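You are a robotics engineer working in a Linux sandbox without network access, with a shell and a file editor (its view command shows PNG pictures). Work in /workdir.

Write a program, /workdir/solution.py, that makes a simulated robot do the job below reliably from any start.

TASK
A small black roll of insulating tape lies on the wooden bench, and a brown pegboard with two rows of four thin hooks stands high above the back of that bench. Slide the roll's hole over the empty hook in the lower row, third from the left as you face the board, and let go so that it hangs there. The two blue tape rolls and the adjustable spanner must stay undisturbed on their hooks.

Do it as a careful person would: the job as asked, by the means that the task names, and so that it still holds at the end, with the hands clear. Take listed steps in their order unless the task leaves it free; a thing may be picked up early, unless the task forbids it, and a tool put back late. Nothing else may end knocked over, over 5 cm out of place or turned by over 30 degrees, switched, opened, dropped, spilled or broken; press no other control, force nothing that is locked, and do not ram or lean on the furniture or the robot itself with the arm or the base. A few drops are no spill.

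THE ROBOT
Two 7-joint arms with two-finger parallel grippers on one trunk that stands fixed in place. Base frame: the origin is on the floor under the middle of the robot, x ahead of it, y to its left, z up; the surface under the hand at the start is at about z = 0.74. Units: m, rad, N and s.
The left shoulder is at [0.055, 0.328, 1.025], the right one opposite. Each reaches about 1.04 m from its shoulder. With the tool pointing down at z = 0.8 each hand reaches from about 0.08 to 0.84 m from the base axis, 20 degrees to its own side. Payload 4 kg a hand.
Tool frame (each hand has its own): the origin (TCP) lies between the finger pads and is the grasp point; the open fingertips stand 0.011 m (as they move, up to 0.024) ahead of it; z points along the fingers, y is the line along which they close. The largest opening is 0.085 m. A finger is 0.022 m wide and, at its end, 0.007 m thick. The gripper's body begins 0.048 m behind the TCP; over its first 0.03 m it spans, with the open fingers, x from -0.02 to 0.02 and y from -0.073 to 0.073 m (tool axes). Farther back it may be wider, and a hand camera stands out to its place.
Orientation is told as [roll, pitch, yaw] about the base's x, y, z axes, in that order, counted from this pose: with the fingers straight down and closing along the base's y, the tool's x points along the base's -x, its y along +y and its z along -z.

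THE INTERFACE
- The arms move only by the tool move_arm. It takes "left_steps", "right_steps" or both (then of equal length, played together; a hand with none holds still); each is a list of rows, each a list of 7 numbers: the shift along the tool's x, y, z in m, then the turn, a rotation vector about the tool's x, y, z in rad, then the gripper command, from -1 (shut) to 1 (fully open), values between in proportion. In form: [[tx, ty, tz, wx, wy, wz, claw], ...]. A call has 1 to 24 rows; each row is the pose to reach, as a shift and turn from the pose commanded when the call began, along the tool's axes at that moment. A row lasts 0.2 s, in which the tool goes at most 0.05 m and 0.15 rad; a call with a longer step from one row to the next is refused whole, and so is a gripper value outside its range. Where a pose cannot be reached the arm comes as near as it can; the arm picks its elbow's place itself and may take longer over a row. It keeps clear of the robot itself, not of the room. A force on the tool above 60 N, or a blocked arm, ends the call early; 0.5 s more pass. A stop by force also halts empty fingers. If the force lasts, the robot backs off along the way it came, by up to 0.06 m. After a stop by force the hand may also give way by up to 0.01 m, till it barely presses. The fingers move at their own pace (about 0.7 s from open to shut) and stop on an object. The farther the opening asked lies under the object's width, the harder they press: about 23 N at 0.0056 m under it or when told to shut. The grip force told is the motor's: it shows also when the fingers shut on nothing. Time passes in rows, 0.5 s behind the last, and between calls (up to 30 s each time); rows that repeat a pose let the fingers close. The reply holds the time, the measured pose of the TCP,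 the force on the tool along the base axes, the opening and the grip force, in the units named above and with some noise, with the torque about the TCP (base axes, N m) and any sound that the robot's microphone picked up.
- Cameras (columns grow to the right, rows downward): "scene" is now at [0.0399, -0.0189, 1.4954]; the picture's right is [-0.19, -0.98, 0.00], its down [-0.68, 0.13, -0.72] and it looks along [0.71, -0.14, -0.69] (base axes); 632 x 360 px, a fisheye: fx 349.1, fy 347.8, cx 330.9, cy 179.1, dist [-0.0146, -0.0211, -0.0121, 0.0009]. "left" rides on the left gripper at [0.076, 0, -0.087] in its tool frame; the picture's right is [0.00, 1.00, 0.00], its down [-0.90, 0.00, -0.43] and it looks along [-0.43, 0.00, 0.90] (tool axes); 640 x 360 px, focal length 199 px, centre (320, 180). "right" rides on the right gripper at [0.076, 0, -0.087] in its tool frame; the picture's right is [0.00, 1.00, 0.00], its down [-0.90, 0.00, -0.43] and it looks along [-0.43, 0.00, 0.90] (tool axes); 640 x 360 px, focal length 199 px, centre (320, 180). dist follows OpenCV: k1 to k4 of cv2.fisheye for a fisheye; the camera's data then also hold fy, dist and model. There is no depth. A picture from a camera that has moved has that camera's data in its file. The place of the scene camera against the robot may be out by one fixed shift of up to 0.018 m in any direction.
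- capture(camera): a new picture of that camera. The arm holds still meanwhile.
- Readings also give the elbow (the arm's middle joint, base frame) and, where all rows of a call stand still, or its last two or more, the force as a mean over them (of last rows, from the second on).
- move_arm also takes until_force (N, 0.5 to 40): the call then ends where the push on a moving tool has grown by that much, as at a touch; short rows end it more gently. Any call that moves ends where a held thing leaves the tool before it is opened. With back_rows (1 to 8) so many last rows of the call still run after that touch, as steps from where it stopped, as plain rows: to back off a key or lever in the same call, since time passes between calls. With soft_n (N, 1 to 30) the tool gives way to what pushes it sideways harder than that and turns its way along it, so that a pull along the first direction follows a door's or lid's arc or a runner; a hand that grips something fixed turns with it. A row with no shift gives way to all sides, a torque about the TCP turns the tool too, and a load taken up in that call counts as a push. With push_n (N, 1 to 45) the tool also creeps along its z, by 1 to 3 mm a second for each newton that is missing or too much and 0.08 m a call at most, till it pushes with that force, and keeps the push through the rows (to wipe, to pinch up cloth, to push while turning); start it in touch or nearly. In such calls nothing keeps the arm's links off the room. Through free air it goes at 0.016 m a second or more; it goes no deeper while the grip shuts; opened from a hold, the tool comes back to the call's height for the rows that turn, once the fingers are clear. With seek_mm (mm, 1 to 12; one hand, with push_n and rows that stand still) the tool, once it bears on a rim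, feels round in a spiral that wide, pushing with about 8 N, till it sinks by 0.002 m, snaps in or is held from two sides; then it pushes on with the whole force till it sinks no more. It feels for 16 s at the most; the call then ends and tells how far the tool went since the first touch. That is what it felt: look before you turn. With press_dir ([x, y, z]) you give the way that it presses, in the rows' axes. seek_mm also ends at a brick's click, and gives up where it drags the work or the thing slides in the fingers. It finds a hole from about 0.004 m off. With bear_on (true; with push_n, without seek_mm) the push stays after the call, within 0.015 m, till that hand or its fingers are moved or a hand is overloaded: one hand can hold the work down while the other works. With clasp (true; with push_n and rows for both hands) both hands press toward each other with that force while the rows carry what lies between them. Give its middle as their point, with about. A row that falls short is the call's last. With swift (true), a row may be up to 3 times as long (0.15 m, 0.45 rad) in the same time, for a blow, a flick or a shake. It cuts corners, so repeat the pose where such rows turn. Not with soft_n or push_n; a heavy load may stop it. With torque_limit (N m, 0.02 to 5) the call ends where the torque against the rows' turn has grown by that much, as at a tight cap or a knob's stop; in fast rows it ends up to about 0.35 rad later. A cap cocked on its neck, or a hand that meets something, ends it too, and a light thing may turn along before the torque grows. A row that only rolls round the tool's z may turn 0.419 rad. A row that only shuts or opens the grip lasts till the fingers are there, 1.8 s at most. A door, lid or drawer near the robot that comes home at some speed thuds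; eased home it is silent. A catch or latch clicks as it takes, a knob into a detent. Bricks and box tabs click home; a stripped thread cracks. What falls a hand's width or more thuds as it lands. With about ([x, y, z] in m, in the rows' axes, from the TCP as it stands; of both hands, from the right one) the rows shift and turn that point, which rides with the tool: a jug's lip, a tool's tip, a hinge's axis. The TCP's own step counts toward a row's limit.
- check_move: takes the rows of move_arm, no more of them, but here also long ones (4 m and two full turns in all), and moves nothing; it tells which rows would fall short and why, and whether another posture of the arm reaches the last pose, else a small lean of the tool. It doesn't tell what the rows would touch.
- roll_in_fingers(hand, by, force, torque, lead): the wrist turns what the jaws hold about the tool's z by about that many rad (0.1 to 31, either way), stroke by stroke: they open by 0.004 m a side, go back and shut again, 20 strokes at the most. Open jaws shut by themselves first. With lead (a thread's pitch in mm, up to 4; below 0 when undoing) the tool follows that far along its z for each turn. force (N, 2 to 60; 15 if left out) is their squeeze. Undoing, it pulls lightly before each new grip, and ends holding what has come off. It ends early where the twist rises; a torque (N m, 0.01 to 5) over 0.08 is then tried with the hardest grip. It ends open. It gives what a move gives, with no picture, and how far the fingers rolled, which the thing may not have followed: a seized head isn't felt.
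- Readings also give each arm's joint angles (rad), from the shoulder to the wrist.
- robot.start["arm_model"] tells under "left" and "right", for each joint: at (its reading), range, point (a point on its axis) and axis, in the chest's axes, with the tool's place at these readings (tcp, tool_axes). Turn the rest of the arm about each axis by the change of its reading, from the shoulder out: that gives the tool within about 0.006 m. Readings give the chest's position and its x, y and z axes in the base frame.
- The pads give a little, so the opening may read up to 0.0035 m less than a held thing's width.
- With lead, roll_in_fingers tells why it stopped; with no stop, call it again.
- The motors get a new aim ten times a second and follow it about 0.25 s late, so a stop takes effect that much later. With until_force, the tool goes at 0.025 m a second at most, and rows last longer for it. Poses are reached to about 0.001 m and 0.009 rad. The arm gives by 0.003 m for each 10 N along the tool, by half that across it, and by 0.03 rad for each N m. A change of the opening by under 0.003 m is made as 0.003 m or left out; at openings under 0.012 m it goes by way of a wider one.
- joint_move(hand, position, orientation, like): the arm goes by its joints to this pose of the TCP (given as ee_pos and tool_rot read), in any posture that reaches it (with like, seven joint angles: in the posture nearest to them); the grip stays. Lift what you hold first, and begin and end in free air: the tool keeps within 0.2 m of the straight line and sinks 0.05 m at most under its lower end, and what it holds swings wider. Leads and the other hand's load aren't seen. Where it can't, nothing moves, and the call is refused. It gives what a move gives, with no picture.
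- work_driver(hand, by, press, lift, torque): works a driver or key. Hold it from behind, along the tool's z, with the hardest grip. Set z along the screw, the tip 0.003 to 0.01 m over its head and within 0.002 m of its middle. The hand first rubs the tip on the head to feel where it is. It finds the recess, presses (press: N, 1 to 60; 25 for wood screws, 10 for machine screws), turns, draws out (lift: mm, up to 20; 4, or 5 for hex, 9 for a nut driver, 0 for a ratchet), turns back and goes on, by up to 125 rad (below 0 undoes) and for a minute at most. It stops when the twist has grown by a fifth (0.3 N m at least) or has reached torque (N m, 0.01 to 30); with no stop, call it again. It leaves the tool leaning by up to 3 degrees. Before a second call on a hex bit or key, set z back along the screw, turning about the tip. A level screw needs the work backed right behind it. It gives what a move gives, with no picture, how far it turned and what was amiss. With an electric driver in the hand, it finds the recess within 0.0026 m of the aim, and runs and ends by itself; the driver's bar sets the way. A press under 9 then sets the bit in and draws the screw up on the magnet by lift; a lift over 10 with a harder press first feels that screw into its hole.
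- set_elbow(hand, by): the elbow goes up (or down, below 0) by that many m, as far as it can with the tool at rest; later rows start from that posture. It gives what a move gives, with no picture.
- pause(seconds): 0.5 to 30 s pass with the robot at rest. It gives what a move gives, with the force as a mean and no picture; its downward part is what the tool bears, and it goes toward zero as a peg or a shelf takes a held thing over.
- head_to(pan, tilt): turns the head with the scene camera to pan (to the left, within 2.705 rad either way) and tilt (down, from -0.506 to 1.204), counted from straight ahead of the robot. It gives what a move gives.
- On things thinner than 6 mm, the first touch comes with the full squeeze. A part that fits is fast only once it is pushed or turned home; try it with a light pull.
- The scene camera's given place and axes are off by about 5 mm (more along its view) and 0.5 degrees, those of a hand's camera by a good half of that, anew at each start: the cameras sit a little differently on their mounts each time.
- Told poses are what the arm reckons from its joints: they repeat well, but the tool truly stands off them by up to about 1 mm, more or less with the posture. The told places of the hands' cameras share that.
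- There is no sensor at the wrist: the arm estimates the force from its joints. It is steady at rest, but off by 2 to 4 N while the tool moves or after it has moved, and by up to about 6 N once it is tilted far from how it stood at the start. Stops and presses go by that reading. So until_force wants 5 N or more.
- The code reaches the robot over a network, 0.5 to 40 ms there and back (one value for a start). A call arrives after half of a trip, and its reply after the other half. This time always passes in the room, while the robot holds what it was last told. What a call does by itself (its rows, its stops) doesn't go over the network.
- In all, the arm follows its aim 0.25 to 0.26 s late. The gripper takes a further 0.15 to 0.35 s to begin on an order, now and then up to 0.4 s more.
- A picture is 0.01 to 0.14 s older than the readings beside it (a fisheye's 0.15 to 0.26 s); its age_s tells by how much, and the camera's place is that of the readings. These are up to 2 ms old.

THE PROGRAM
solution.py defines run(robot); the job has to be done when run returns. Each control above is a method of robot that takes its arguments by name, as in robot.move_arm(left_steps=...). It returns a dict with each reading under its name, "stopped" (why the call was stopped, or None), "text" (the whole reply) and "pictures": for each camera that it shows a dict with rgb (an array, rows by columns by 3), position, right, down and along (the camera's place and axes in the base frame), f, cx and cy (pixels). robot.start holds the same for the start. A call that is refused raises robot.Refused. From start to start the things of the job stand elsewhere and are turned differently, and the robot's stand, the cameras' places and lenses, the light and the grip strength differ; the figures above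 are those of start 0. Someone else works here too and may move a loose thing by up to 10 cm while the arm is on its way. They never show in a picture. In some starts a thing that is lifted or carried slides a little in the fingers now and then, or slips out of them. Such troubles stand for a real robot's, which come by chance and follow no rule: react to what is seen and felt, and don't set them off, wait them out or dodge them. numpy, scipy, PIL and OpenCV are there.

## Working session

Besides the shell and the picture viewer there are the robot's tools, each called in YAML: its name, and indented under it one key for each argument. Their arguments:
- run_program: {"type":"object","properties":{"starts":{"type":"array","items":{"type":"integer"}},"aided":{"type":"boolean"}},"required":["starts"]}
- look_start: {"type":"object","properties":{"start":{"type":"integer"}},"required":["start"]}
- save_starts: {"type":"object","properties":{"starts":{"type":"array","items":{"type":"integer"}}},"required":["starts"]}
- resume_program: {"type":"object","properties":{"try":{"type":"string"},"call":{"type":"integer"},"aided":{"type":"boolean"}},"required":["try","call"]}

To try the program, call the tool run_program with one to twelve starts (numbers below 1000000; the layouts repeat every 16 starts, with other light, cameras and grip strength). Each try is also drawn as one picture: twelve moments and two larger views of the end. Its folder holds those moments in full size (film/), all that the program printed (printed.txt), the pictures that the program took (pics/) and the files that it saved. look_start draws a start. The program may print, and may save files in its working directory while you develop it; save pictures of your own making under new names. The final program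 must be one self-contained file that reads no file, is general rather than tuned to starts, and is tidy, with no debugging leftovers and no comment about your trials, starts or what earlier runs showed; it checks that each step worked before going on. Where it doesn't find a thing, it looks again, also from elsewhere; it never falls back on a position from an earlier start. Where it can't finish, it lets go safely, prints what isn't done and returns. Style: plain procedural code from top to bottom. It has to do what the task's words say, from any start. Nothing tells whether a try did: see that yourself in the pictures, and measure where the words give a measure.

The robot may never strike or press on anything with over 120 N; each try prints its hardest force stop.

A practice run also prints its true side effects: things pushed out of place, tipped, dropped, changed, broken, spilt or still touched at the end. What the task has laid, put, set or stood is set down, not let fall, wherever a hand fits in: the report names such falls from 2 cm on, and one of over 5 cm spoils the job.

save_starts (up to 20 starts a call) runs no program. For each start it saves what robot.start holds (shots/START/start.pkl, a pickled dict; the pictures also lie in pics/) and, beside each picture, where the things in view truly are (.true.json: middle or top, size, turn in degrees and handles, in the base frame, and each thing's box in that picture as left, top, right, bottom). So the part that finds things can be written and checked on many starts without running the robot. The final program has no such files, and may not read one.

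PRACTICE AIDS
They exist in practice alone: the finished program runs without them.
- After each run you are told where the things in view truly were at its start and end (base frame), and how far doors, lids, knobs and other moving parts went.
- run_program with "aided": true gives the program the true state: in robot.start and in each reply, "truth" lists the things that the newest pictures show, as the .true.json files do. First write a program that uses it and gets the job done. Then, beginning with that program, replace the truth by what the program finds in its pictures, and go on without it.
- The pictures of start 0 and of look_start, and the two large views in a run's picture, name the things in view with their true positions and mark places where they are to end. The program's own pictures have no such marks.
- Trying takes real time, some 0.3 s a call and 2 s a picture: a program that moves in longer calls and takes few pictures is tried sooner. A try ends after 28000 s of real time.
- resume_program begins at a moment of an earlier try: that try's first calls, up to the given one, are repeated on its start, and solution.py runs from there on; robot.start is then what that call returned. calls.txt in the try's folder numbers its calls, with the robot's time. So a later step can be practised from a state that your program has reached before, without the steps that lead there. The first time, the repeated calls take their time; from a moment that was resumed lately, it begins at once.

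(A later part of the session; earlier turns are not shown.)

```bash
cd /workdir && wc -l dev/main.py dev/wrap.py dev/drop_test.py && cat dev/main.py
```

```text
  699 dev/main.py
   28 dev/wrap.py
   39 dev/drop_test.py
  766 total
"""Pick the black tape roll off the bench and hang it on the lower row's third pegboard hook.

The roll is gripped across its outside by a leaning hand: held so, it faces the board when the
arm is stretched out to the hook, and the hand camera looks through its hole. Units: m, rad, N.
"""
from types import SimpleNamespace

import cv2
import numpy as np
from scipy.optimize import least_squares
from scipy.spatial.transform import Rotation

AHEAD, LEFT, UP = np.eye(3)
BENCH_Z = 0.74
ROLL_R, CORE_R, HOLE_R, ROLL_W = 0.031, 0.020, 0.017, 0.019
BLUE_R = 0.056
SEARCH_MIDDLE, SEARCH_HALF = np.array([0.6, 0, BENCH_Z + ROLL_W]), 0.65  # square over the bench, within reach
RING_SCORE = 0.12  # least contrast, in log brightness, that counts as the black roll

# The hook's wire, from the bend under its tip, with x toward the board.
WIRE_R = 0.0024
HOOK_TIP = np.array([-0.0085, 0, 0.0185])
HOOK_ROOT = np.array([0.045, 0, -0.002])
HOOK_STUB = np.array([0.0455, 0, 0.0185])
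# Way of the roll's middle in the same axes: before the tip, over it, along the shank, at rest.
WAY_ON = np.array([[-0.05, 0, 0.013], [-0.027, 0, 0.013], [-0.012, 0, 0.009], [0.003, 0, 0.0085], [0.02, 0, -0.005]])
AT_REST = np.array([0.02, 0, WIRE_R - HOLE_R - 0.001])

SHOULDER = {"left": np.array([0.055, 0.328, 1.025]), "right": np.array([0.055, -0.328, 1.025])}
TOOL_DOWN = np.diag([-1.0, 1.0, -1.0])
CAMERA_IN_TOOL = np.array([0.076, 0, -0.087])
HAND_LENGTH = 0.31
WRIST_NEAREST, WRIST_FARTHEST = 0.27, 0.72  # from the shoulder
ELBOW_UP = [0.3, 0.2, 0, 1.8, 0, 0.7, 0]
LEAN = np.radians(25)
SEAT = np.array([-0.0005, 0, 0.0168])  # the gripped roll's middle in the tool frame
OPEN, AROUND_ROLL, SHUT = 1.0, 0.85, -1.0


class Unfinished(Exception):
    """The job cannot go on; the text says why."""


# ---------------------------------------------------------------- geometry

def unit(v):
    return np.asarray(v, float) / np.linalg.norm(v)


def heading(v):
    return np.arctan2(v[1], v[0])


def angle_between(a, b):
    return np.arccos(np.clip(unit(a) @ unit(b), -1, 1))


def plane_axes(normal):
    a = unit(np.cross(normal, LEFT if abs(normal[1]) < 0.8 else AHEAD))
    return a, np.cross(normal, a)


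def plane_grid(centre, a, b, half, step):
    s = np.arange(-round(half / step), round(half / step) + 1) * step
    return centre + s[None, :, None] * a + s[:, None, None] * b


def box_grid(half, steps):
    lines = [np.arange(-round(h / s), round(h / s) + 1) * s for h, s in zip(half, steps)]
    return np.stack(np.meshgrid(*lines), -1).reshape(-1, 3)


def leaning(axis, toward, lean=LEAN):
    """Tool axes whose fingers lean off the given axis, toward a direction, camera side first."""
    y = unit(np.cross(axis, toward))
    z = np.cos(lean) * axis + np.sin(lean) * np.cross(y, axis)
    return np.column_stack([np.cross(y, z), y, z])


def approaches(place, axis, shoulder):
    """The leaning tool axes with which the arm can come down to a place, each with its turn, least turned first."""
    found = []
    for turn in sorted(np.radians(np.arange(-135, 136, 7.5)) * np.sign(shoulder[1]), key=abs):
        yaw = heading(place - shoulder) + turn
        axes = leaning(axis, np.array([np.cos(yaw), np.sin(yaw), 0]))
        wrist = np.linalg.norm(place - np.outer(HAND_LENGTH + np.array([0.017, 0.12, 0.22]), axes[:, 2]) - shoulder, axis=1)
        if WRIST_NEAREST < wrist.min() and wrist.max() < WRIST_FARTHEST:
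            found.append((axes, turn))
    if not found:
        raise Unfinished("it lies out of the arm's reach")
    return found


# ---------------------------------------------------------------- pictures

def project(pic, points):
    d = points - pic["position"]
    x, y, z = d @ pic["right"], d @ pic["down"], d @ pic["along"]
    if pic.get("model") == "fisheye":
        r = np.maximum(np.hypot(x, y), 1e-9)
        t = np.arctan2(r, z)
        scale = np.where(t < 1.2, t * np.polyval([*pic["dist"][::-1], 1], t * t), 10) / r
    else:
        scale = 1 / np.maximum(z, 1e-3)
    return np.stack([pic["cx"] - 0.5 + pic["f"] * x * scale,
                     pic["cy"] - 0.5 + pic.get("fy", pic["f"]) * y * scale], -1)


def rays(pic, pixels):
    x = (pixels[:, 0] + 0.5 - pic["cx"]) / pic["f"]
    y = (pixels[:, 1] + 0.5 - pic["cy"]) / pic.get("fy", pic["f"])
    if pic.get("model") == "fisheye":
        r = t = np.maximum(np.hypot(x, y), 1e-9)
        for _ in range(8):
            t = r / np.polyval([*pic["dist"][::-1], 1], t * t)
        x, y = x * np.tan(t) / r, y * np.tan(t) / r
    d = np.outer(x, pic["right"]) + np.outer(y, pic["down"]) + pic["along"]
    return d / np.linalg.norm(d, axis=1, keepdims=True)


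def sample(pic, points, image=None):
    """The picture's values (or those of an image made from it) at a table of points in space."""
    image = pic["rgb"] if image is None else image
    return cv2.remap(image.astype(np.float32), project(pic, points).astype(np.float32), None, cv2.INTER_LINEAR)


def find_blue_rolls(pic):
    """Middles of the blue rings, lowest first; their size gives the distance."""
    red, green, blue = np.moveaxis(pic["rgb"].astype(float), -1, 0)
    mask = ((blue > 1.45 * red + 8) & (blue > 1.15 * green)).astype(np.uint8)
    _, labels, stats, _ = cv2.connectedComponentsWithStats(mask)
    found = []
    for label in np.flatnonzero(stats[:, cv2.CC_STAT_AREA] > 200)[1:]:
        pixels = np.argwhere(labels == label)[:, ::-1].astype(np.int32)
        outline = rays(pic, cv2.convexHull(pixels)[:, 0])
        middle = unit(np.linalg.lstsq(outline, np.ones(len(outline)), rcond=None)[0])
        outer = np.arccos(np.clip(outline @ middle, -1, 1))
        inner = np.percentile(np.arccos(np.clip(rays(pic, pixels) @ middle, -1, 1)), 2)
        if outer.std() < 0.06 * outer.mean() and inner > 0.5 * outer.mean():
            found.append(pic["position"] + middle * BLUE_R / np.tan(outer.mean() + 0.3 / pic["f"]))
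    return sorted(found, key=lambda p: p[2])


def find_hook_roughly(pic):
    """The hung things mark the board's columns, the lower blue roll the height of its lower row."""
    rolls = find_blue_rolls(pic)
    if len(rolls) != 2:
        return None
    middle, step = np.mean(rolls, 0), 0.003
    grid = plane_grid(middle + 0.02 * AHEAD, -LEFT, -UP, 0.7, step)
    red, green, blue = np.moveaxis(cv2.GaussianBlur(sample(pic, grid), (0, 0), 0.8), -1, 0)
    tint, hue = (red - blue) / (red + blue + 10), (green - blue) / np.maximum(red - blue, 1)
    between = np.linalg.norm(grid - middle, axis=-1) < 0.15
    brown = (tint > 0.72 * np.median(tint[between])) & (abs(hue - np.median(hue[between])) < 0.25)
    brown = cv2.morphologyEx(brown.astype(np.uint8), cv2.MORPH_OPEN, np.ones((3, 3), np.uint8))
    labels = cv2.connectedComponents(brown, connectivity=4)[1]
    board = labels == np.bincount(labels[between & (brown > 0)], minlength=1).argmax()
    left, width = np.flatnonzero(board.sum(0) * step > 0.1)[0], (board.sum(0) * step > 0.1).sum()
    contours, tree = cv2.findContours(board.astype(np.uint8), cv2.RETR_CCOMP, cv2.CHAIN_APPROX_SIMPLE)
    for contour, links in zip(contours, tree[0]):
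        u, _, w, h = cv2.boundingRect(contour)
        in_third_quarter = 0.5 < (u + w / 2 - left) / width < 0.75
        if links[3] >= 0 and h * step > 0.05 and in_third_quarter:
            return np.array([middle[0] - 0.025, grid[0, u + w // 2, 1], rolls[0][2] + 0.032])
    return None


def wire_map(pic, near):
    """High along thin grey lines on the brown board, about zero on its holes and shadows."""
    rgb = pic["rgb"].astype(np.float32)
    board = cv2.medianBlur(np.ascontiguousarray(pic["rgb"]), 31).astype(np.float32) + 1
    grey = np.clip(4 * (rgb[..., 2] - rgb[..., 0] * board[..., 2] / board[..., 0]) / board[..., 0], 0, 1)
    wire = WIRE_R * pic["f"] / np.linalg.norm(near - pic["position"])
    return cv2.GaussianBlur(grey, (0, 0), 0.5 * wire) - cv2.GaussianBlur(grey, (0, 0), 2 * wire)


def fit_hook(pics, guess, half, yaws):
    """Bend and axes of the bare hook that best fits all the pictures, or None."""
    wire = np.concatenate([np.linspace(0.95 * HOOK_TIP, np.zeros(3), 7),
                           np.linspace(0.15 * HOOK_ROOT, 0.85 * HOOK_ROOT, 5),
                           HOOK_ROOT + np.outer(np.linspace(0.1, 0.95, 6), HOOK_STUB - HOOK_ROOT)])
    maps = [wire_map(pic, guess) for pic in pics]
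    fits = []
    for yaw in yaws:
        axes, bend = Rotation.from_rotvec(yaw * UP).as_matrix(), guess
        for offsets in (box_grid(half, [0.005, 0.0025, 0.0025]), box_grid([0.004, 0.003, 0.003], [0.001, 0.0005, 0.0005])):
            points = (bend + offsets)[:, None] + wire @ axes.T
            scores = np.array([sample(pic, points, image).mean(1) for pic, image in zip(pics, maps)])
            best = scores.mean(0).argmax()
            bend = bend + offsets[best]
        fits.append((scores[:, best], bend, axes))
    scores, bend, axes = max(fits, key=lambda fit: fit[0].mean())
    return SimpleNamespace(bend=bend, axes=axes) if scores.mean() > 0.2 and scores.min() > 0.12 else None


def find_camera_shift(pics, arm):
    """The hand camera's mounting error, from where the fingertips show against the board."""
    warm = [pic["rgb"][..., 0].astype(np.float32) - pic["rgb"][..., 2] for pic in pics]
    board = np.clip(np.max([w / max(np.median(w[140:220, 220:420]), 1) for w in warm], 0), 0.25, 0.9)
    board = cv2.GaussianBlur(board, (0, 0), 1.2)
    gap, points, signs = opening(arm) / 2, [], []
    for side in (-1, 1):
        for out in (-1, 1):
            points += [[0.009 + 0.001 * out, side * (gap + y), 0.011] for y in (0.002, 0.003, 0.004, 0.005)]
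            points += [[x, side * (gap - 0.001 * out), 0.011] for x in (-0.008, -0.004, 0, 0.004)]
            signs += [out] * 8
    tcp, axes = pose(arm)
    shifts = box_grid([0.015] * 3, [0.001] * 3)
    score = sample(pics[-1], tcp + (np.array(points) - shifts[:, None]) @ axes.T, board) @ signs / len(signs)
    if score.max() < 0.12:
        return np.zeros(3)
    weight = np.clip(score - 0.9 * score.max(), 0, None)
    return weight @ shifts / weight.sum()


def find_ring(pic, centre, axis, half, step=0.002):
    """Score and middle of the best black ring with a light core in a square of the given plane."""
    n = round(0.04 / step)
    grid = plane_grid(centre, *plane_axes(axis), half + 0.04, step)
    light = np.log(sample(pic, grid)[..., :2].sum(-1) + 30)
    v, u = np.mgrid[-n:n + 1, -n:n + 1] * step
    radius, sector = np.hypot(u, v), np.floor(np.arctan2(v, u) / (np.pi / 4)) % 8
    bands = []
    for inner, outer in ((HOLE_R - 0.0005, CORE_R), (CORE_R + 0.0025, ROLL_R - 0.002), (ROLL_R + 0.003, 0.04)):
        masks = [((radius > inner) & (radius < outer) & (sector == k)).astype(np.float32) for k in range(8)]
        bands.append(np.array([cv2.filter2D(light, -1, mask / mask.sum())[n:-n, n:-n] for mask in masks]))
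    core, tape, around = bands
    score = np.minimum(np.sort(core - tape, 0)[1], np.sort(around - tape, 0)[4]) - tape.std(0)
    best = np.unravel_index(score.argmax(), score.shape)
    return score[best], grid[n:-n, n:-n][best]


def ring_edges(pic, light, face, axis, radius, sign, reach):
    """Points on one edge of the black face; sign is +1 where it gets lighter outward."""
    a, b = plane_axes(axis)
    turn = np.linspace(0, 2 * np.pi, 72, endpoint=False)
    spokes = np.outer(np.cos(turn), a) + np.outer(np.sin(turn), b)
    radii = radius + np.linspace(-reach, reach, 41)
    profile = sample(pic, face + spokes[:, None] * radii[:, None], light)
    slope = sign * np.gradient(profile, axis=1)
    black, lightest = profile[:, 0 if sign > 0 else -1], profile.max(1)
    rise = (lightest - black) / (lightest + black + 20)
    clear = (abs(slope.argmax(1) - 20) < 19) & (slope.max(1) > 0.3 * np.median(slope.max(1))) & (rise > 0.08)
    if sign > 0:
        clear &= spokes @ (pic["position"] - face) < ROLL_R  # elsewhere the roll's wall shows behind the edge
    weight = np.clip(slope - 0.6 * slope.max(1, keepdims=True), 0, None) + 1e-9
    return (face + spokes * (weight @ radii / weight.sum(1))[:, None])[clear]


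def measure_roll(pic, middle, axis, half):
    """The roll's middle and axis (pointing away from the camera) near the expected ones, or None."""
    across, eye = np.array(plane_axes(axis)), pic["position"]
    rings = [find_ring(pic, eye + farther * (middle - axis * ROLL_W / 2 - eye), axis, half)
             for farther in (0.86, 0.93, 1, 1.07, 1.14)]
    score, face = max(rings, key=lambda ring: ring[0])
    if score < RING_SCORE:
        return None
    light = cv2.GaussianBlur(pic["rgb"][..., :2].astype(np.float32).mean(2), (0, 0), 0.6)
    x = np.r_[face, 0, 0, 0]  # the near face's middle, its tilt, and how far blur narrows the black

    def misfit(x, sight, radii, signs):
        normal = unit(axis + x[3:5] @ across)
        hits = eye + sight * ((x[:3] - eye) @ normal / (sight @ normal))[:, None]
        return np.r_[1000 * (np.linalg.norm(hits - x[:3], axis=1) - radii + signs * x[5]), x[3:5], 1000 * x[5]]

    for reach in (0.005, 0.003, 0.002):
        normal = unit(axis + x[3:5] @ across)
        inner = ring_edges(pic, light, x[:3], normal, CORE_R, -1, reach)
        outer = ring_edges(pic, light, x[:3], normal, ROLL_R, 1, reach)
        if len(inner) < 30:
            return None
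        signs = np.repeat([-1, 1], [len(inner), len(outer)])
        edges = (np.concatenate([inner, outer]) - eye, np.where(signs > 0, ROLL_R, CORE_R), signs)
        fit = least_squares(misfit, x, args=edges, loss="soft_l1", f_scale=0.2, max_nfev=15,
                            x_scale=[0.001, 0.001, 0.001, 0.05, 0.05, 0.001])
        x = fit.x
    if (abs(fit.fun[:-3]) < 0.6).sum() < 55:
        return None
    normal = unit(axis + x[3:5] @ across)
    return SimpleNamespace(middle=x[:3] + normal * ROLL_W / 2, axis=normal)


def black_map(pic, grid):
    lightest = cv2.GaussianBlur(sample(pic, grid), (0, 0), 0.7).max(-1)
    return (lightest < 0.42 * np.percentile(pic["rgb"].max(-1), 70)).astype(np.uint8)


def find_new_black(before, after):
    """The place on the bench that has turned black between two pictures from one pose, or None."""
    grid = plane_grid(SEARCH_MIDDLE, AHEAD, LEFT, SEARCH_HALF, 0.002)
    score, face = find_ring(before, SEARCH_MIDDLE, UP, SEARCH_HALF)
    others = cv2.dilate(black_map(before, grid), np.ones((7, 7), np.uint8))
    if score > RING_SCORE:
        others[np.linalg.norm(grid - face, axis=-1) < ROLL_R + 0.015] = 0
    density = cv2.GaussianBlur((black_map(after, grid) > others).astype(np.float32), (0, 0), 8)
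    best = np.unravel_index(density.argmax(), density.shape)
    return grid[best] if density[best] > 0.25 else None


def find_standing_roll(pic, near):
    """Middle and level axis of the roll on its edge, which from above is a black bar; or None."""
    grid = plane_grid(np.r_[near[:2], BENCH_Z + ROLL_R], AHEAD, LEFT, 0.08, 0.001)
< truncated lines 308-350 >
...(side < 0.07)
        cost = np.exp(-from_finger / 0.006).sum() + 0.003 * under_hand.sum() + 3 * turn ** 2 + 200 * abs(axes[2, 1])
        cost += 10 * sum(np.linalg.norm(place - roll.middle) < 0.01 and angle_between(tried[:, 1], axes[:, 1]) < 0.2
                         for place, tried in earlier)
        options.append((cost, axes))
    return min(options, key=lambda option: option[0])[1]


# ---------------------------------------------------------------- the arm

def pose(arm):
    turn = Rotation.from_euler("xyz", arm.reading[arm.hand + "_tool_rot"]).as_matrix()
    return np.array(arm.reading[arm.hand + "_ee_pos"]), turn @ TOOL_DOWN


def opening(arm):
    return arm.reading[arm.hand + "_opening"]


def holds_roll(arm):
    return arm.grip == SHUT and abs(opening(arm) - 2 * ROLL_R) < 0.008


def look(arm):
    pic = arm.robot.capture(camera=arm.hand)["pictures"][arm.hand]
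    return dict(pic, position=pic["position"] + pose(arm)[1] @ arm.camera_shift)


def look_with_head(robot, pan, tilt):
    robot.head_to(pan=pan, tilt=tilt)
    return robot.capture(camera="scene")["pictures"]["scene"]


def set_grip(arm, grip):
    arm.grip = grip
    arm.reading = arm.robot.move_arm(**{arm.hand + "_steps": [[0, 0, 0, 0, 0, 0, grip]]})


def travel(arm, target, axes, step=0.04, until_force=None, settle=0):
    """Move the tool along a straight line; True if it got there without a stop."""
    guard = {"until_force": until_force} if until_force else {}
    for _ in range(4):
        tcp, now = pose(arm)
        move = np.r_[now.T @ (target - tcp), Rotation.from_matrix(now.T @ axes).as_rotvec()]
        n = int(max(np.linalg.norm(move[:3]) / step, np.linalg.norm(move[3:]) / 0.14)) + 1
        rows = [[*(move * min(i / n, 1)).tolist(), arm.grip] for i in range(1, n + settle + 1)]
        arm.reading = arm.robot.move_arm(**{arm.hand + "_steps": rows[:24]}, **guard)
        if arm.reading["stopped"] or n <= 24:
            break
    tcp, now = pose(arm)
    off = np.linalg.norm(target - tcp) > 0.007 or Rotation.from_matrix(now.T @ axes).magnitude() > 0.06
    return not (arm.reading["stopped"] or off)


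def shift(arm, by, **how):
    tcp, axes = pose(arm)
    return travel(arm, tcp + by, axes, **how)


def joint_move(arm, target, axes):
    """Take the pose with the elbow up and the wrist unflipped, far from all joint limits."""
    orientation = Rotation.from_matrix(axes @ TOOL_DOWN).as_euler("xyz").tolist()
    try:
        arm.reading = arm.robot.joint_move(hand=arm.hand, position=target.tolist(), orientation=orientation, like=ELBOW_UP)
    except arm.robot.Refused:
        return False
    return not arm.reading["stopped"]


def well_postured(arm):
    joints = arm.reading[arm.hand + "_joint angles"]
    return max(abs(joints[2]), abs(joints[4])) < 1.4


def go_low(arm):
    """To the way point over the front of the bench, hand down; from the board by way of the high one."""
    if pose(arm)[1][2, 2] > -0.2:
        travel(arm, *arm.high)
    if well_postured(arm) and travel(arm, *arm.low) and well_postured(arm):
        return True
    return joint_move(arm, *arm.low)


def go_high(arm):
    """From the low way point to the one in front of the board; the line stays clear of the bench's tools."""
    return travel(arm, *arm.high) and well_postured(arm) or joint_move(arm, *arm.high)


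def make_arm(robot, hook_guess, roll):
    """The hook lies near the end of the reach, so its distance weighs most in choosing the hand."""
    hand = min(SHOULDER, key=lambda h: np.linalg.norm(hook_guess - SHOULDER[h]) + 0.06 * np.linalg.norm(roll - SHOULDER[h]))
    shoulder = SHOULDER[hand]
    outward = unit(hook_guess - shoulder)
    level = unit(outward * [1, 1, 0])
    return SimpleNamespace(robot=robot, hand=hand, shoulder=shoulder, outward=outward, reading=robot.start, grip=OPEN,
                           camera_shift=np.zeros(3), grasps=[], picked_at=None,
                           low=(shoulder + 0.45 * level + 0.04 * UP, leaning(-UP, level)),
                           high=(shoulder + 0.66 * level + 0.3 * UP, leaning(outward, UP, 0)))


# ---------------------------------------------------------------- the steps

def locate_board(robot):
    for pan, tilt in ((0, 0.15), (0.15, 0.05), (-0.15, 0.25), (0.4, 0.15), (-0.4, 0.15)):
        guess = find_hook_roughly(look_with_head(robot, pan, tilt))
        if guess is not None:
            return guess
    raise Unfinished("the pegboard's third column was not found")


def locate_roll(robot, cameras):
    """Rough middle of the roll on the bench: by the given hand cameras, then by the head from several sides."""
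    for view in (*cameras, (0, 0.9), (-0.5, 0.85), (0.5, 0.85), (0, 0.6), (0, 1.15)):
        pic = robot.capture(camera=view)["pictures"][view] if view in cameras else look_with_head(robot, *view)
        score, face = find_ring(pic, SEARCH_MIDDLE, UP, SEARCH_HALF)
        if score > RING_SCORE:
            return face - ROLL_W / 2 * UP
    return None


def survey_bench(arm):
    """The bench by the hand's and the head's camera, from the low way point."""
    set_grip(arm, AROUND_ROLL)
    return [look(arm), look_with_head(arm.robot, 0, 0.9)]


def locate_fallen_roll(arm, survey):
    """A roll that has slipped out may show no ring; it is what has turned black since the survey."""
    for before, after in zip(survey, survey_bench(arm)):
        place = find_new_black(before, after)
        if place is not None:
            return place
    raise Unfinished("the black roll is no longer to be seen on the bench")


def view_hook(arm, place, distance, offsets):
    """Pictures of the place from several sides, with the hand turned as it will be for hanging."""
    axes = leaning(AHEAD, arm.outward)
    pics = []
    for side, below in offsets:
        eye = place - distance * AHEAD + side * axes[:, 1] + below * np.cross(AHEAD, axes[:, 1])
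        if not travel(arm, eye - axes @ CAMERA_IN_TOOL, axes, settle=2):
            raise Unfinished("the hand could not get to a view of the hook")
        pics.append(look(arm))
    return pics


def measure_hook(arm, guess):
    """Find the bare hook from a safe distance, then measure it from near."""
    for side, below in ((0.11, 0.03), (0.08, 0.0), (0.12, 0.07)):
        pics = view_hook(arm, guess, 0.24, ((side, below), (0, below + 0.04), (-side, below)))
        if arm.grip == OPEN and not arm.camera_shift.any():
            arm.camera_shift = find_camera_shift(pics, arm)
            pics = [dict(pic, position=pic["position"] + pose(arm)[1] @ arm.camera_shift) for pic in pics]
        hook = fit_hook(pics, guess, [0.055, 0.045, 0.035], [0])
        if hook:
            pics = view_hook(arm, hook.bend, 0.175, ((-0.08, below), (0, below + 0.05), (0.08, below)))
            hook = fit_hook(pics, hook.bend, [0.01] * 3, np.radians(np.arange(-12, 13, 2)))
        if hook:
            return hook
    raise Unfinished("no empty hook was found third in the lower row")


def see_roll_on_bench(pic, middle, axis, half):
    roll = measure_roll(pic, middle, axis, half)
    if roll and abs(roll.middle[2] - BENCH_Z - ROLL_W / 2) < 0.007 and angle_between(roll.axis, -UP) < 0.17:
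        sight = roll.middle - pic["position"]  # flat on the bench, whose height fixes the distance
        roll.middle, roll.axis = roll.middle + sight * (BENCH_Z + ROLL_W / 2 - roll.middle[2]) / sight[2], -UP
    return roll


def see_roll_in_hand(arm):
    """The picture and the held roll's place in it; the roll is None if it is gone."""
    pic, (tcp, axes) = look(arm), pose(arm)
    if not holds_roll(arm):
        return pic, None
    for lean in (LEAN, LEAN + 0.4, LEAN - 0.4):
        roll = measure_roll(pic, tcp + axes @ SEAT, axes @ [-np.sin(lean), 0, np.cos(lean)], 0.024)
        if roll:
            return pic, roll
    return pic, None


def inspect_place(arm, place):
    """A near picture of the place, and the roll if it lies there with its ring upward."""
    axes, _ = approaches(place, -UP, arm.shoulder)[0]
    travel(arm, place - 0.22 * axes[:, 2], axes, settle=1)
    pic = look(arm)
    return pic, see_roll_on_bench(pic, place, -UP, 0.04)


def pick_roll(arm, pic, roll):
    """Grip and lift the roll. It may be moved meanwhile, so it is looked at again at every stage."""
    axes = choose_grasp(pic, roll, arm.shoulder, arm.grasps)
    arm.grasps.append((roll.middle, axes))
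    for back, up, step, guard in ((0.08, 0.04, 0.01, 12), (0, 0.03, 0.005, 8), (0, 0, 0.004, 8)):
        target = roll.middle - axes @ (SEAT + [0, 0, back]) + up * UP
        arrived = travel(arm, target, axes, step, guard, settle=1)
        seen = see_roll_on_bench(look(arm), roll.middle, roll.axis, 0.02) if arrived else None
        if not seen or np.linalg.norm((seen.middle - roll.middle)[:2]) > (0.012 if back else 0.006):
            return False
        roll = seen
    set_grip(arm, SHUT)
    arm.picked_at = pose(arm)
    if not holds_roll(arm):
        return False
    shift(arm, 0.1 * UP, step=0.025)
    _, held = see_roll_in_hand(arm)
    if not held:
        return False
    tcp, axes = pose(arm)
    return np.linalg.norm(held.middle - tcp - axes @ SEAT) < 0.012 and abs(angle_between(held.axis, axes[:, 2]) - LEAN) < 0.3


def set_down(arm, tcp, axes):
    """Lower what the fingers hold until it touches, at about this pose of the tool, and open."""
    if np.linalg.norm((pose(arm)[0] - tcp)[:2]) > 0.01 or angle_between(pose(arm)[1][:, 2], axes[:, 2]) > 0.1:
        travel(arm, tcp + 0.1 * UP, axes)
    travel(arm, tcp - 0.003 * UP, axes, 0.004, until_force=6)
    set_grip(arm, AROUND_ROLL)


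def lay_flat(arm, place):
    """If the roll stands on its edge here, grip it from above and lay it over where it first lay."""
    axes, _ = approaches(place, -UP, arm.shoulder)[0]
    travel(arm, place + 0.25 * UP - axes @ CAMERA_IN_TOOL, axes, 0.01, until_force=12, settle=1)
    roll = find_standing_roll(look(arm), place)
    if not roll:
        return
    axes = leaning(-UP, roll.axis * np.copysign(1, roll.axis @ (place - arm.shoulder)), np.radians(-15))
    for up, step, guard in ((0.09, 0.01, 12), (0.004, 0.004, 8)):
        if not travel(arm, roll.middle + up * UP, axes, step, guard):
            return
    set_grip(arm, SHUT)
    arm.picked_at = pose(arm)
    if holds_roll(arm) and shift(arm, 0.1 * UP, step=0.025):
        middle, axes = arm.grasps[0] if arm.grasps else (roll.middle, axes)
        set_down(arm, np.r_[middle[:2], BENCH_Z + ROLL_R - 0.001], leaning(-UP, axes[:, 0], np.radians(37)))


def leave_bench(arm):
    """Put back whatever the fingers hold, and go up to the low way point with them open."""
    arm.reading = arm.robot.pause(seconds=0.5)
    if arm.grip == SHUT and opening(arm) > 0.01:
        if pose(arm)[0][2] > arm.low[0][2]:
            go_low(arm)
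        set_down(arm, *arm.picked_at)
    set_grip(arm, AROUND_ROLL)
    height = pose(arm)[0][2] - BENCH_Z
    if height < 0.12:
        shift(arm, (0.13 - height) * UP, step=0.025)
    go_low(arm)


def place_roll(arm, roll, hook, place, **how):
    """Move the held roll's middle to a place given in the hook's axes, with its hole along the hook."""
    tcp, axes = pose(arm)
    seat, axis = axes.T @ (roll.middle - tcp), axes.T @ roll.axis
    lean = np.clip(np.arctan2(-axis[0], axis[2]), LEAN - 0.12, LEAN + 0.22)
    axes = leaning(hook.axes[:, 0], arm.outward, lean)
    return travel(arm, hook.bend + hook.axes @ place - axes @ seat, axes, **how)


def thread_roll(arm, hook):
    """Slide the roll on in short guarded moves, measuring before each how it sits in the fingers."""
    _, roll = see_roll_in_hand(arm)
    if not roll or not place_roll(arm, roll, hook, WAY_ON[0]):
        return False
    stage, touches = 1, 0
    while stage < len(WAY_ON) and touches < 3:
        _, roll = see_roll_in_hand(arm)
        if not roll:
            return False
        if place_roll(arm, roll, hook, WAY_ON[stage], step=0.003, until_force=7):
            stage += 1
        else:
            touches += 1
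    _, roll = see_roll_in_hand(arm)
    if roll and stage == len(WAY_ON):
        place_roll(arm, roll, hook, AT_REST - 0.001 * UP, step=0.0015, until_force=6)
        pic, roll = see_roll_in_hand(arm)
        if roll and rests_on_hook(pic, roll, hook):
            return True
    for place in WAY_ON[:stage][::-1]:
        _, roll = see_roll_in_hand(arm)
        if roll:
            place_roll(arm, roll, hook, place, step=0.003, until_force=10)
    return False


def rests_on_hook(pic, roll, hook):
    x, y, z = hook.axes.T @ (roll.middle - hook.bend)
    return 0 < x < HOOK_ROOT[0] and abs(y) < 0.008 and abs(z - AT_REST[2]) < 0.008 and tip_shows_in_front(pic, roll, hook)


def let_go(arm):
    set_grip(arm, OPEN)
    shift(arm, -0.07 * AHEAD, step=0.01)


def roll_hangs(arm, hook):
    """Look from two sides whether the roll hangs on the hook by itself."""
    middle = hook.bend + hook.axes @ AT_REST
    arm.reading = arm.robot.pause(seconds=1)
    for offset in ((0, -0.02), (0.03, 0)):
        pic = view_hook(arm, middle, 0.2, [offset])[0]
        roll = measure_roll(pic, middle, hook.axes[:, 0], 0.02)
        if roll and rests_on_hook(pic, roll, hook):
            return True
    return False


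def hang_roll(arm, hook):
    """Carry the roll up and hang it; True once it is seen hanging with the hand away."""
    if not (go_low(arm) and holds_roll(arm) and go_high(arm) and holds_roll(arm)):
        return False
    for retry in range(3):
        if retry:
            hook = measure_hook(arm, hook.bend)
        if thread_roll(arm, hook) or not holds_roll(arm):
            let_go(arm)
            return roll_hangs(arm, hook)
    return False


def run(robot):
    arm = None
    try:
        guess = locate_board(robot)
        place = locate_roll(robot, ("right", "left"))
        if place is None:
            raise Unfinished("the black roll was not found on the bench")
        arm = make_arm(robot, guess, place)
        if not (joint_move(arm, *arm.low) and go_high(arm)):
            raise Unfinished("the arm could not get to the board")
        hook = measure_hook(arm, guess)
        go_low(arm)
        survey = survey_bench(arm)
        for _ in range(10):
            place = locate_roll(robot, (arm.hand,))
            if place is None:
                place = locate_fallen_roll(arm, survey)
            pic, roll = inspect_place(arm, place)
            if roll is None:
                lay_flat(arm, place)
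            elif pick_roll(arm, pic, roll) and hang_roll(arm, hook):
                travel(arm, *arm.high)
                print("Done: the roll hangs on the third hook of the lower row.")
                return
            leave_bench(arm)
        raise Unfinished("every attempt to pick and hang it failed")
    except (Unfinished, robot.Refused) as reason:
        if arm and arm.grip == SHUT:
            leave_bench(arm)
        print(f"Not done: the roll does not hang on its hook; {reason}.")
```

```bash
cd /workdir && cat dev/wrap.py dev/drop_test.py dev/summ.sh; ls runs | tail -20
```

```text
# ======== development logging (not part of the final program) ========
import functools as _ft, time as _t
np.set_printoptions(precision=4, suppress=True, linewidth=200)
def _log(*a):
    with open("log.txt", "a") as f: print(*a, file=f)
def _s(v):
    if isinstance(v, SimpleNamespace): return {k: _s(x) for k, x in vars(v).items()}
    if isinstance(v, tuple): return [_s(x) for x in v if not isinstance(x, dict)]
    if isinstance(v, np.ndarray) and v.ndim == 2: return "z" + str(v[:, 2].round(3)) + " x" + str(v[:, 0].round(3))
    return str(v)
def _wrap(name):
    f = globals()[name]
    @_ft.wraps(f)
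    def g(*a, **k):
        t = _t.process_time(); r = f(*a, **k); t = _t.process_time() - t
        extra = ""
        if name in ("travel", "joint_move", "set_grip"):
            arm = a[0]; R = arm.reading; h = arm.hand
            extra = f"t={R['time_s']} p={pose(arm)[0]} " + (f"err={((pose(arm)[0]-a[1])*1000).round(1)} " if name != "set_grip" else "") + f"q={np.round(R[h+'_joint angles'],2)} F={R[h+'_wrist_force']} o={R[h+'_opening']} {str(R['stopped'])[:90]} " + " ".join(l for l in R['text'].split('\n') if 'sound' in l or 'hear' in l)
        if name == "see_roll_in_hand" and r[1]:
            tcp, ax = pose(a[0]); extra = f"seat={(ax.T@(r[1].middle-tcp)*1000).round(1)} axis={(ax.T@r[1].axis).round(3)}"
        _log(name, _s(r), extra, f"cpu={t:.2f}" if t > 0.3 else "")
        return r
    globals()[name] = g
for _n in "travel joint_move set_grip find_hook_roughly fit_hook find_camera_shift locate_roll see_roll_on_bench see_roll_in_hand choose_grasp pick_roll thread_roll tip_shows_in_front rests_on_hook roll_hangs leave_bench find_new_black find_standing_roll lay_flat set_down".split():
    _wrap(_n)

# ======== drop experiment (development only) ========
def _truth(robot, cam):
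    r = robot.capture(camera=cam)
    return [t for t in r.get("truth", []) if "insul" in t["name"] and t["centre"][2] < 1.3]
def run(robot):
    rng = np.random.default_rng(int(robot.start["pictures"]["scene"]["rgb"].sum()) % 100000)
    guess = locate_board(robot)
    arm = make_arm(robot, guess, locate_roll(robot, ("right", "left")))
    joint_move(arm, *arm.low)
    survey = survey_bench(arm)
    out = []
    for k in range(17):
        ok = False
        for n in range(4):
            place = locate_roll(robot, (arm.hand,))
            try:
                if place is None: place = locate_fallen_roll(arm, survey)
            except Unfinished: break
            try: pic, roll = inspect_place(arm, place)
            except Unfinished: break
            if roll is None: lay_flat(arm, place)
            elif pick_roll(arm, pic, roll):
                ok = True; break
            leave_bench(arm)
        out.append((f"n={n+1};" if n else "") if ok else "FAIL")
        if not ok or k == 16: break
        tcp, now = pose(arm)
        target = np.array([rng.uniform(0.42, 0.56), arm.low[0][1] * rng.uniform(-0.2, 1.5), 1.06]); axes = arm.low[1]
        move = np.r_[now.T @ (target - tcp), Rotation.from_matrix(now.T @ axes).as_rotvec()]
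        n = int(max(np.linalg.norm(move[:3]) / 0.04, np.linalg.norm(move[3:]) / 0.14)) + 1
        j = rng.integers(max(n - 3, 1), n + 1)
        arm.reading = robot.move_arm(**{arm.hand + "_steps": [[*(move * min(i / n, 1)).tolist(), SHUT if i < j else OPEN] for i in range(1, n + 3)]})
        arm.grip = OPEN
        leave_bench(arm)
        robot.head_to(pan=0, tilt=0.9)
        T = _truth(robot, "scene"); _log("TRUTH", T)
        out.append("".join("." if t.get("tilt", 0) % 180 == 0 and t["centre"][2] < 0.752 else str(np.round(t["centre"], 2).tolist() + [t.get("tilt", 0)]).replace(" ", "") for t in T) or "?")
    print("".join(out))
#!/bin/bash
# events that are off the nominal path
for f in runs/$1_*/log.txt; do
  echo "== $(dirname $f | sed 's/.*_//') last seat $(grep -o 'seat=\[[^]]*\]' $f | tail -1 | tr -s ' ') rolls $(grep '^locate_roll' $f | grep -o '\[.*\]' | tr -s ' ' | sed 's/ 0.7495//' | tr '\n' ' ')"
  grep -E "^(travel|joint_move|pick_roll|thread_roll|tip_shows_in_front|rests_on_hook|roll_hangs) False|^(see_roll_on_bench|fit_hook|find_hook_roughly|choose_grasp) None|see_roll_in_hand \[.None|heard" $f | sed -E 's/ q=\[[^]]*\]//' | tr -s ' ' | cut -c1-230
done
012_start226
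012_start227
012_start228
012_start229
012_start230
013_start240
013_start242
013_start243
013_start245
013_start248
014_start240
014_start242
014_start243
014_start248
015_start241
015_start242
015_start243
015_start245
015_start247
015_start248
```

```bash
cd /workdir && sed -n 300,356p dev/main.py
```

```text
def find_standing_roll(pic, near):
    """Middle and level axis of the roll on its edge, which from above is a black bar; or None."""
    grid = plane_grid(np.r_[near[:2], BENCH_Z + ROLL_R], AHEAD, LEFT, 0.08, 0.001)
    black = cv2.morphologyEx(black_map(pic, grid), cv2.MORPH_OPEN, np.ones((5, 5), np.uint8))
    count, labels = cv2.connectedComponents(black)
    for label in range(1, count):
        points = grid[labels == label]
        _, directions = np.linalg.eigh(np.cov(points.T))
        extent = points @ directions
        middle = directions @ (extent.min(0) + extent.max(0)) / 2
        _, width, length = np.ptp(extent, axis=0)
        if abs(length - 2 * ROLL_R) < 0.012 and width > 0.7 * ROLL_W and np.linalg.norm((middle - near)[:2]) < 0.03:
            return SimpleNamespace(middle=middle, axis=directions[:, 1])
    return None


def tip_shows_in_front(pic, roll, hook):
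    """Whether the hook's tip covers the roll's black face, as it does once it is through the hole."""
    a, b = plane_axes(roll.axis)
    turn = np.linspace(0, 2 * np.pi, 36)[:, None, None]
    face = roll.middle - roll.axis * ROLL_W / 2
    black = np.median(sample(pic, face + (CORE_R + ROLL_R) / 2 * (np.cos(turn) * a + np.sin(turn) * b)).mean(-1))
    tip = np.linspace(0.1, 1, 19)[:, None, None] * HOOK_TIP + np.linspace(-0.004, 0.004, 9)[:, None] * LEFT
    tip = hook.bend + tip @ hook.axes.T
    sight = tip - pic["position"]
    behind = pic["position"] + sight * ((face - pic["position"]) @ roll.axis / (sight @ roll.axis))[..., None]
    on_black = abs(np.linalg.norm(behind - face, axis=-1) - (CORE_R + ROLL_R) / 2) < 0.003
    light = sample(pic, tip).mean(-1)[on_black]
    return len(light) > 8 and np.percentile(light, 80) > 1.3 * black + 8


def choose_grasp(pic, roll, shoulder, earlier):
    """Tool axes that keep the fingers far from all that is not bare wood, and differ from earlier grasps here."""
    grid = plane_grid(roll.middle, AHEAD, LEFT, 0.1, 0.002)
    offset = grid - roll.middle
    outside = np.linalg.norm(offset, axis=-1) > ROLL_R + 0.006
    colour = np.log(cv2.GaussianBlur(sample(pic, grid), (0, 0), 0.7) + 8)
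    colour -= np.median(colour[outside & (colour[..., 0] > colour[..., 1])], 0)
    light = colour.mean(-1)
    edge = np.hypot(*np.gradient(light))
    clutter = outside & ((np.linalg.norm(colour - light[..., None], axis=-1) > 0.2) | (light < -0.8) | (edge > 0.09))
    options = []
    for axes, turn in approaches(roll.middle, roll.axis, shoulder):
        along, side = offset[clutter] @ np.cross(UP, axes[:, 1]), abs(offset[clutter] @ axes[:, 1])
        from_finger = np.hypot(np.maximum(abs(along + 0.005) - 0.017, 0), np.maximum(abs(side - 0.041) - 0.008, 0))
        under_hand = (along < -0.02) & (side < 0.07)
        cost = np.exp(-from_finger / 0.006).sum() + 0.003 * under_hand.sum() + 3 * turn ** 2 + 200 * abs(axes[2, 1])
        cost += 10 * sum(np.linalg.norm(place - roll.middle) < 0.01 and angle_between(tried[:, 1], axes[:, 1]) < 0.2
                         for place, tried in earlier)
        options.append((cost, axes))
    return min(options, key=lambda option: option[0])[1]


# ---------------------------------------------------------------- the arm

def pose(arm):
    turn = Rotation.from_euler("xyz", arm.reading[arm.hand + "_tool_rot"]).as_matrix()
```

```bash
cd /workdir && for s in 241 245 247; do echo "=== $s"; n=$(grep -c TRUTH runs/015_start$s/log.txt); awk -v K=$n '/TRUTH/{n++} n==K' runs/015_start$s/log.txt | sed -E 's/ F=\[[^]]*\]//; s/ q=\[[^]]*\]//' | tr -s ' ' | cut -c1-230 | head -30; done
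```

```text
=== 241
TRUTH [{'name': 'insulating tape', 'centre': [0.512, -0.134, 0.771], 'size': [0.062, 0.062, 0.019], 'yaw': -131.0, 'tilt': 90, 'foot_top_z': [0.735, 0.807]}]
locate_roll None cpu=4.76
set_grip None t=146.6 p=[ 0.481 -0.1829 1.0651] o=0.0788 None 
find_new_black [ 0.51 -0.126 0.759] cpu=1.14
travel True t=150.6 p=[ 0.4243 -0.1633 0.9579] err=[-0.7 0.4 -0.5] o=0.0788 None 
see_roll_on_bench None 
travel True t=154.9 p=[ 0.4808 -0.1392 0.8985] err=[ 0.1 -0.2 0.5] o=0.0788 None 
find_standing_roll None 
lay_flat None 
set_grip None t=156.8 p=[ 0.4808 -0.1393 0.8984] o=0.0788 None 
travel True t=158.3 p=[ 0.481 -0.1827 1.0651] err=[ 0.1 -0.1 0.1] o=0.0788 None 
leave_bench None 
locate_roll None cpu=4.66
set_grip None t=170.7 p=[ 0.481 -0.1828 1.0647] o=0.0788 None 
find_new_black [ 0.51 -0.126 0.759] cpu=1.03
travel True t=174.6 p=[ 0.4248 -0.1647 0.9586] err=[-0.2 -1. 0.2] o=0.0788 None 
see_roll_on_bench None 
travel True t=178.9 p=[ 0.4807 -0.1399 0.8979] err=[ 0. -0.9 -0.1] o=0.0788 None 
find_standing_roll None 
lay_flat None 
set_grip None t=180.7 p=[ 0.4809 -0.139 0.8978] o=0.0788 None 
travel True t=182.2 p=[ 0.4805 -0.1825 1.0658] err=[-0.4 0.1 0.8] o=0.0788 None 
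leave_bench None 
locate_roll None cpu=4.83
set_grip None t=194.8 p=[ 0.4807 -0.1828 1.0656] o=0.0788 None 
find_new_black [ 0.508 -0.126 0.759] cpu=0.99
travel True t=198.6 p=[ 0.4236 -0.1639 0.9582] err=[ 0.5 -0. -0.2] o=0.0788 None 
see_roll_on_bench None 
travel True t=203.0 p=[ 0.4781 -0.139 0.8981] err=[-0.6 0.1 0.1] o=0.0788 None 
find_standing_roll None 
=== 245
TRUTH [{'name': 'insulating tape', 'centre': [0.474, -0.16, 0.771], 'size': [0.062, 0.062, 0.019], 'yaw': 45.0, 'tilt': 90, 'foot_top_z': [0.736, 0.806]}]
locate_roll None cpu=5.00
set_grip None t=175.6 p=[ 0.4871 -0.2012 1.0657] o=0.0792 None 
find_new_black [ 0.472 -0.152 0.759] cpu=1.02
travel True t=179.3 p=[ 0.3859 -0.1886 0.9586] err=[-0.4 -0.4 0.2] o=0.0792 None 
see_roll_on_bench None 
travel True t=183.6 p=[ 0.4431 -0.1651 0.8974] err=[ 0.7 -0.6 -0.6] o=0.0792 None 
find_standing_roll None 
lay_flat None 
set_grip None t=185.3 p=[ 0.4431 -0.1651 0.8974] o=0.0792 None 
travel True t=186.8 p=[ 0.4871 -0.2014 1.0653] err=[0.1 0.4 0.3] o=0.0787 None 
leave_bench None 
locate_roll None cpu=5.88
set_grip None t=200.1 p=[ 0.4867 -0.2011 1.0652] o=0.0787 None 
find_new_black [ 0.472 -0.152 0.759] cpu=1.25
travel True t=204.1 p=[ 0.3859 -0.188 0.9584] err=[-0.4 0.2 0. ] o=0.0792 None 
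see_roll_on_bench None 
travel True t=208.3 p=[ 0.4427 -0.1642 0.8981] err=[0.3 0.3 0.1] o=0.0792 None 
find_standing_roll None 
lay_flat None 
set_grip None t=210.1 p=[ 0.4427 -0.1643 0.8982] o=0.0792 None 
travel True t=211.6 p=[ 0.4868 -0.2018 1.0654] err=[-0.2 0. 0.4] o=0.0792 None 
leave_bench None 
locate_roll None cpu=5.79
set_grip None t=224.8 p=[ 0.4867 -0.2015 1.0654] o=0.0792 None 
find_new_black [ 0.47 -0.154 0.759] cpu=0.87
travel True t=228.3 p=[ 0.3842 -0.1901 0.9582] err=[-0.1 -0.1 -0.2] o=0.0792 None 
see_roll_on_bench None 
travel True t=232.5 p=[ 0.4401 -0.1654 0.897 ] err=[-0.3 1. -1. ] o=0.0787 None 
find_standing_roll None 
=== 247
TRUTH [{'name': 'insulating tape', 'centre': [0.488, 0.018, 0.769], 'size': [0.062, 0.062, 0.019], 'yaw': 47.0, 'tilt': 47, 'foot_top_z': [0.732, 0.806]}]
locate_roll None cpu=5.07
set_grip None t=241.2 p=[ 0.4769 -0.171 1.0642] o=0.0793 None 
find_new_black [0.484 0.02 0.759] cpu=0.99
travel True t=245.9 p=[ 0.412 -0.04 0.9586] err=[ 0.2 -1.4 0.2] o=0.0793 None 
see_roll_on_bench None 
travel True t=250.1 p=[0.4585 0.0003 0.8985] err=[-0.6 0.5 0.5] o=0.0793 None 
find_standing_roll None 
lay_flat None 
set_grip None t=251.9 p=[0.4585 0.0003 0.8985] o=0.0793 None 
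travel True t=253.9 p=[ 0.4764 -0.1719 1.0647] err=[-0.7 -0. -0.3] o=0.0793 None 
leave_bench None 
locate_roll None cpu=5.33
set_grip None t=266.6 p=[ 0.4764 -0.1722 1.0647] o=0.0793 None 
find_new_black [0.484 0.02 0.759] cpu=1.14
travel True t=270.7 p=[ 0.411 -0.0381 0.9589] err=[-0.8 0.5 0.5] o=0.0793 None 
see_roll_on_bench None 
travel True t=275.1 p=[ 0.4605 -0.0003 0.8978] err=[ 1.4 -0.1 -0.2] o=0.0793 None 
find_standing_roll None 
lay_flat None 
set_grip None t=276.8 p=[ 0.4606 -0.0002 0.8979] o=0.0793 None 
travel True t=278.7 p=[ 0.4756 -0.1722 1.0655] err=[-1.5 -0.3 0.5] o=0.0793 None 
leave_bench None 
locate_roll None cpu=5.64
set_grip None t=291.7 p=[ 0.4756 -0.1718 1.0654] o=0.0793 None 
find_new_black [0.484 0.02 0.759] cpu=1.07
travel True t=295.7 p=[ 0.4115 -0.0381 0.9584] err=[-0.3 0.5 0. ] o=0.0793 None 
see_roll_on_bench None 
travel True t=300.0 p=[ 0.4597 -0.0004 0.8978] err=[ 0.6 -0.2 -0.2] o=0.0793 None 
find_standing_roll None 
```

```bash
cd /workdir && cat dev/cam.py; for s in 241 245 247; do ls runs/015_start$s/pics/*.png | tail -9; done
```

```text
import cv2,numpy as np,json
def load(f):
    c=json.load(open(f.replace('.png','.json')))
    c={k:(np.array(v) if isinstance(v,list) else v) for k,v in c.items()}
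    c['rgb']=cv2.imread(f)[:,:,::-1].copy(); return c
def proj(c,P):
    P=np.atleast_2d(P); d=P-c['position']
    x,y,z=d@c['right'],d@c['down'],d@c['along']
    if c.get('model')=='fisheye':
        r=np.hypot(x,y); t=np.arctan2(r,z); k=c['dist']
        s=t*(1+k[0]*t**2+k[1]*t**4+k[2]*t**6+k[3]*t**8)/np.maximum(r,1e-9)
        return np.stack([c['cx']+c['f']*x*s,c['cy']+c['fy']*y*s],-1)
    return np.stack([c['cx']+c['f']*x/z,c['cy']+c['f']*y/z],-1)
def ray(c,u,v):
    d=c['along']+c['right']*(u-c['cx'])/c['f']+c['down']*(v-c['cy'])/c['f']
    return d/np.linalg.norm(d)
runs/015_start241/pics/181_scene.png
runs/015_start241/pics/183_scene.png
runs/015_start241/pics/185_scene.png
runs/015_start241/pics/187_scene.png
runs/015_start241/pics/189_scene.png
runs/015_start241/pics/191_right.png
runs/015_start241/pics/193_scene.png
runs/015_start241/pics/195_right.png
runs/015_start241/pics/197_right.png
runs/015_start245/pics/207_scene.png
runs/015_start245/pics/209_scene.png
runs/015_start245/pics/211_scene.png
runs/015_start245/pics/213_scene.png
runs/015_start245/pics/215_scene.png
runs/015_start245/pics/217_right.png
runs/015_start245/pics/219_scene.png
runs/015_start245/pics/221_right.png
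runs/015_start245/pics/223_right.png
runs/015_start247/pics/258_scene.png
runs/015_start247/pics/260_scene.png
runs/015_start247/pics/262_scene.png
runs/015_start247/pics/264_scene.png
runs/015_start247/pics/266_scene.png
runs/015_start247/pics/268_right.png
runs/015_start247/pics/270_scene.png
runs/015_start247/pics/272_right.png
runs/015_start247/pics/274_right.png
```

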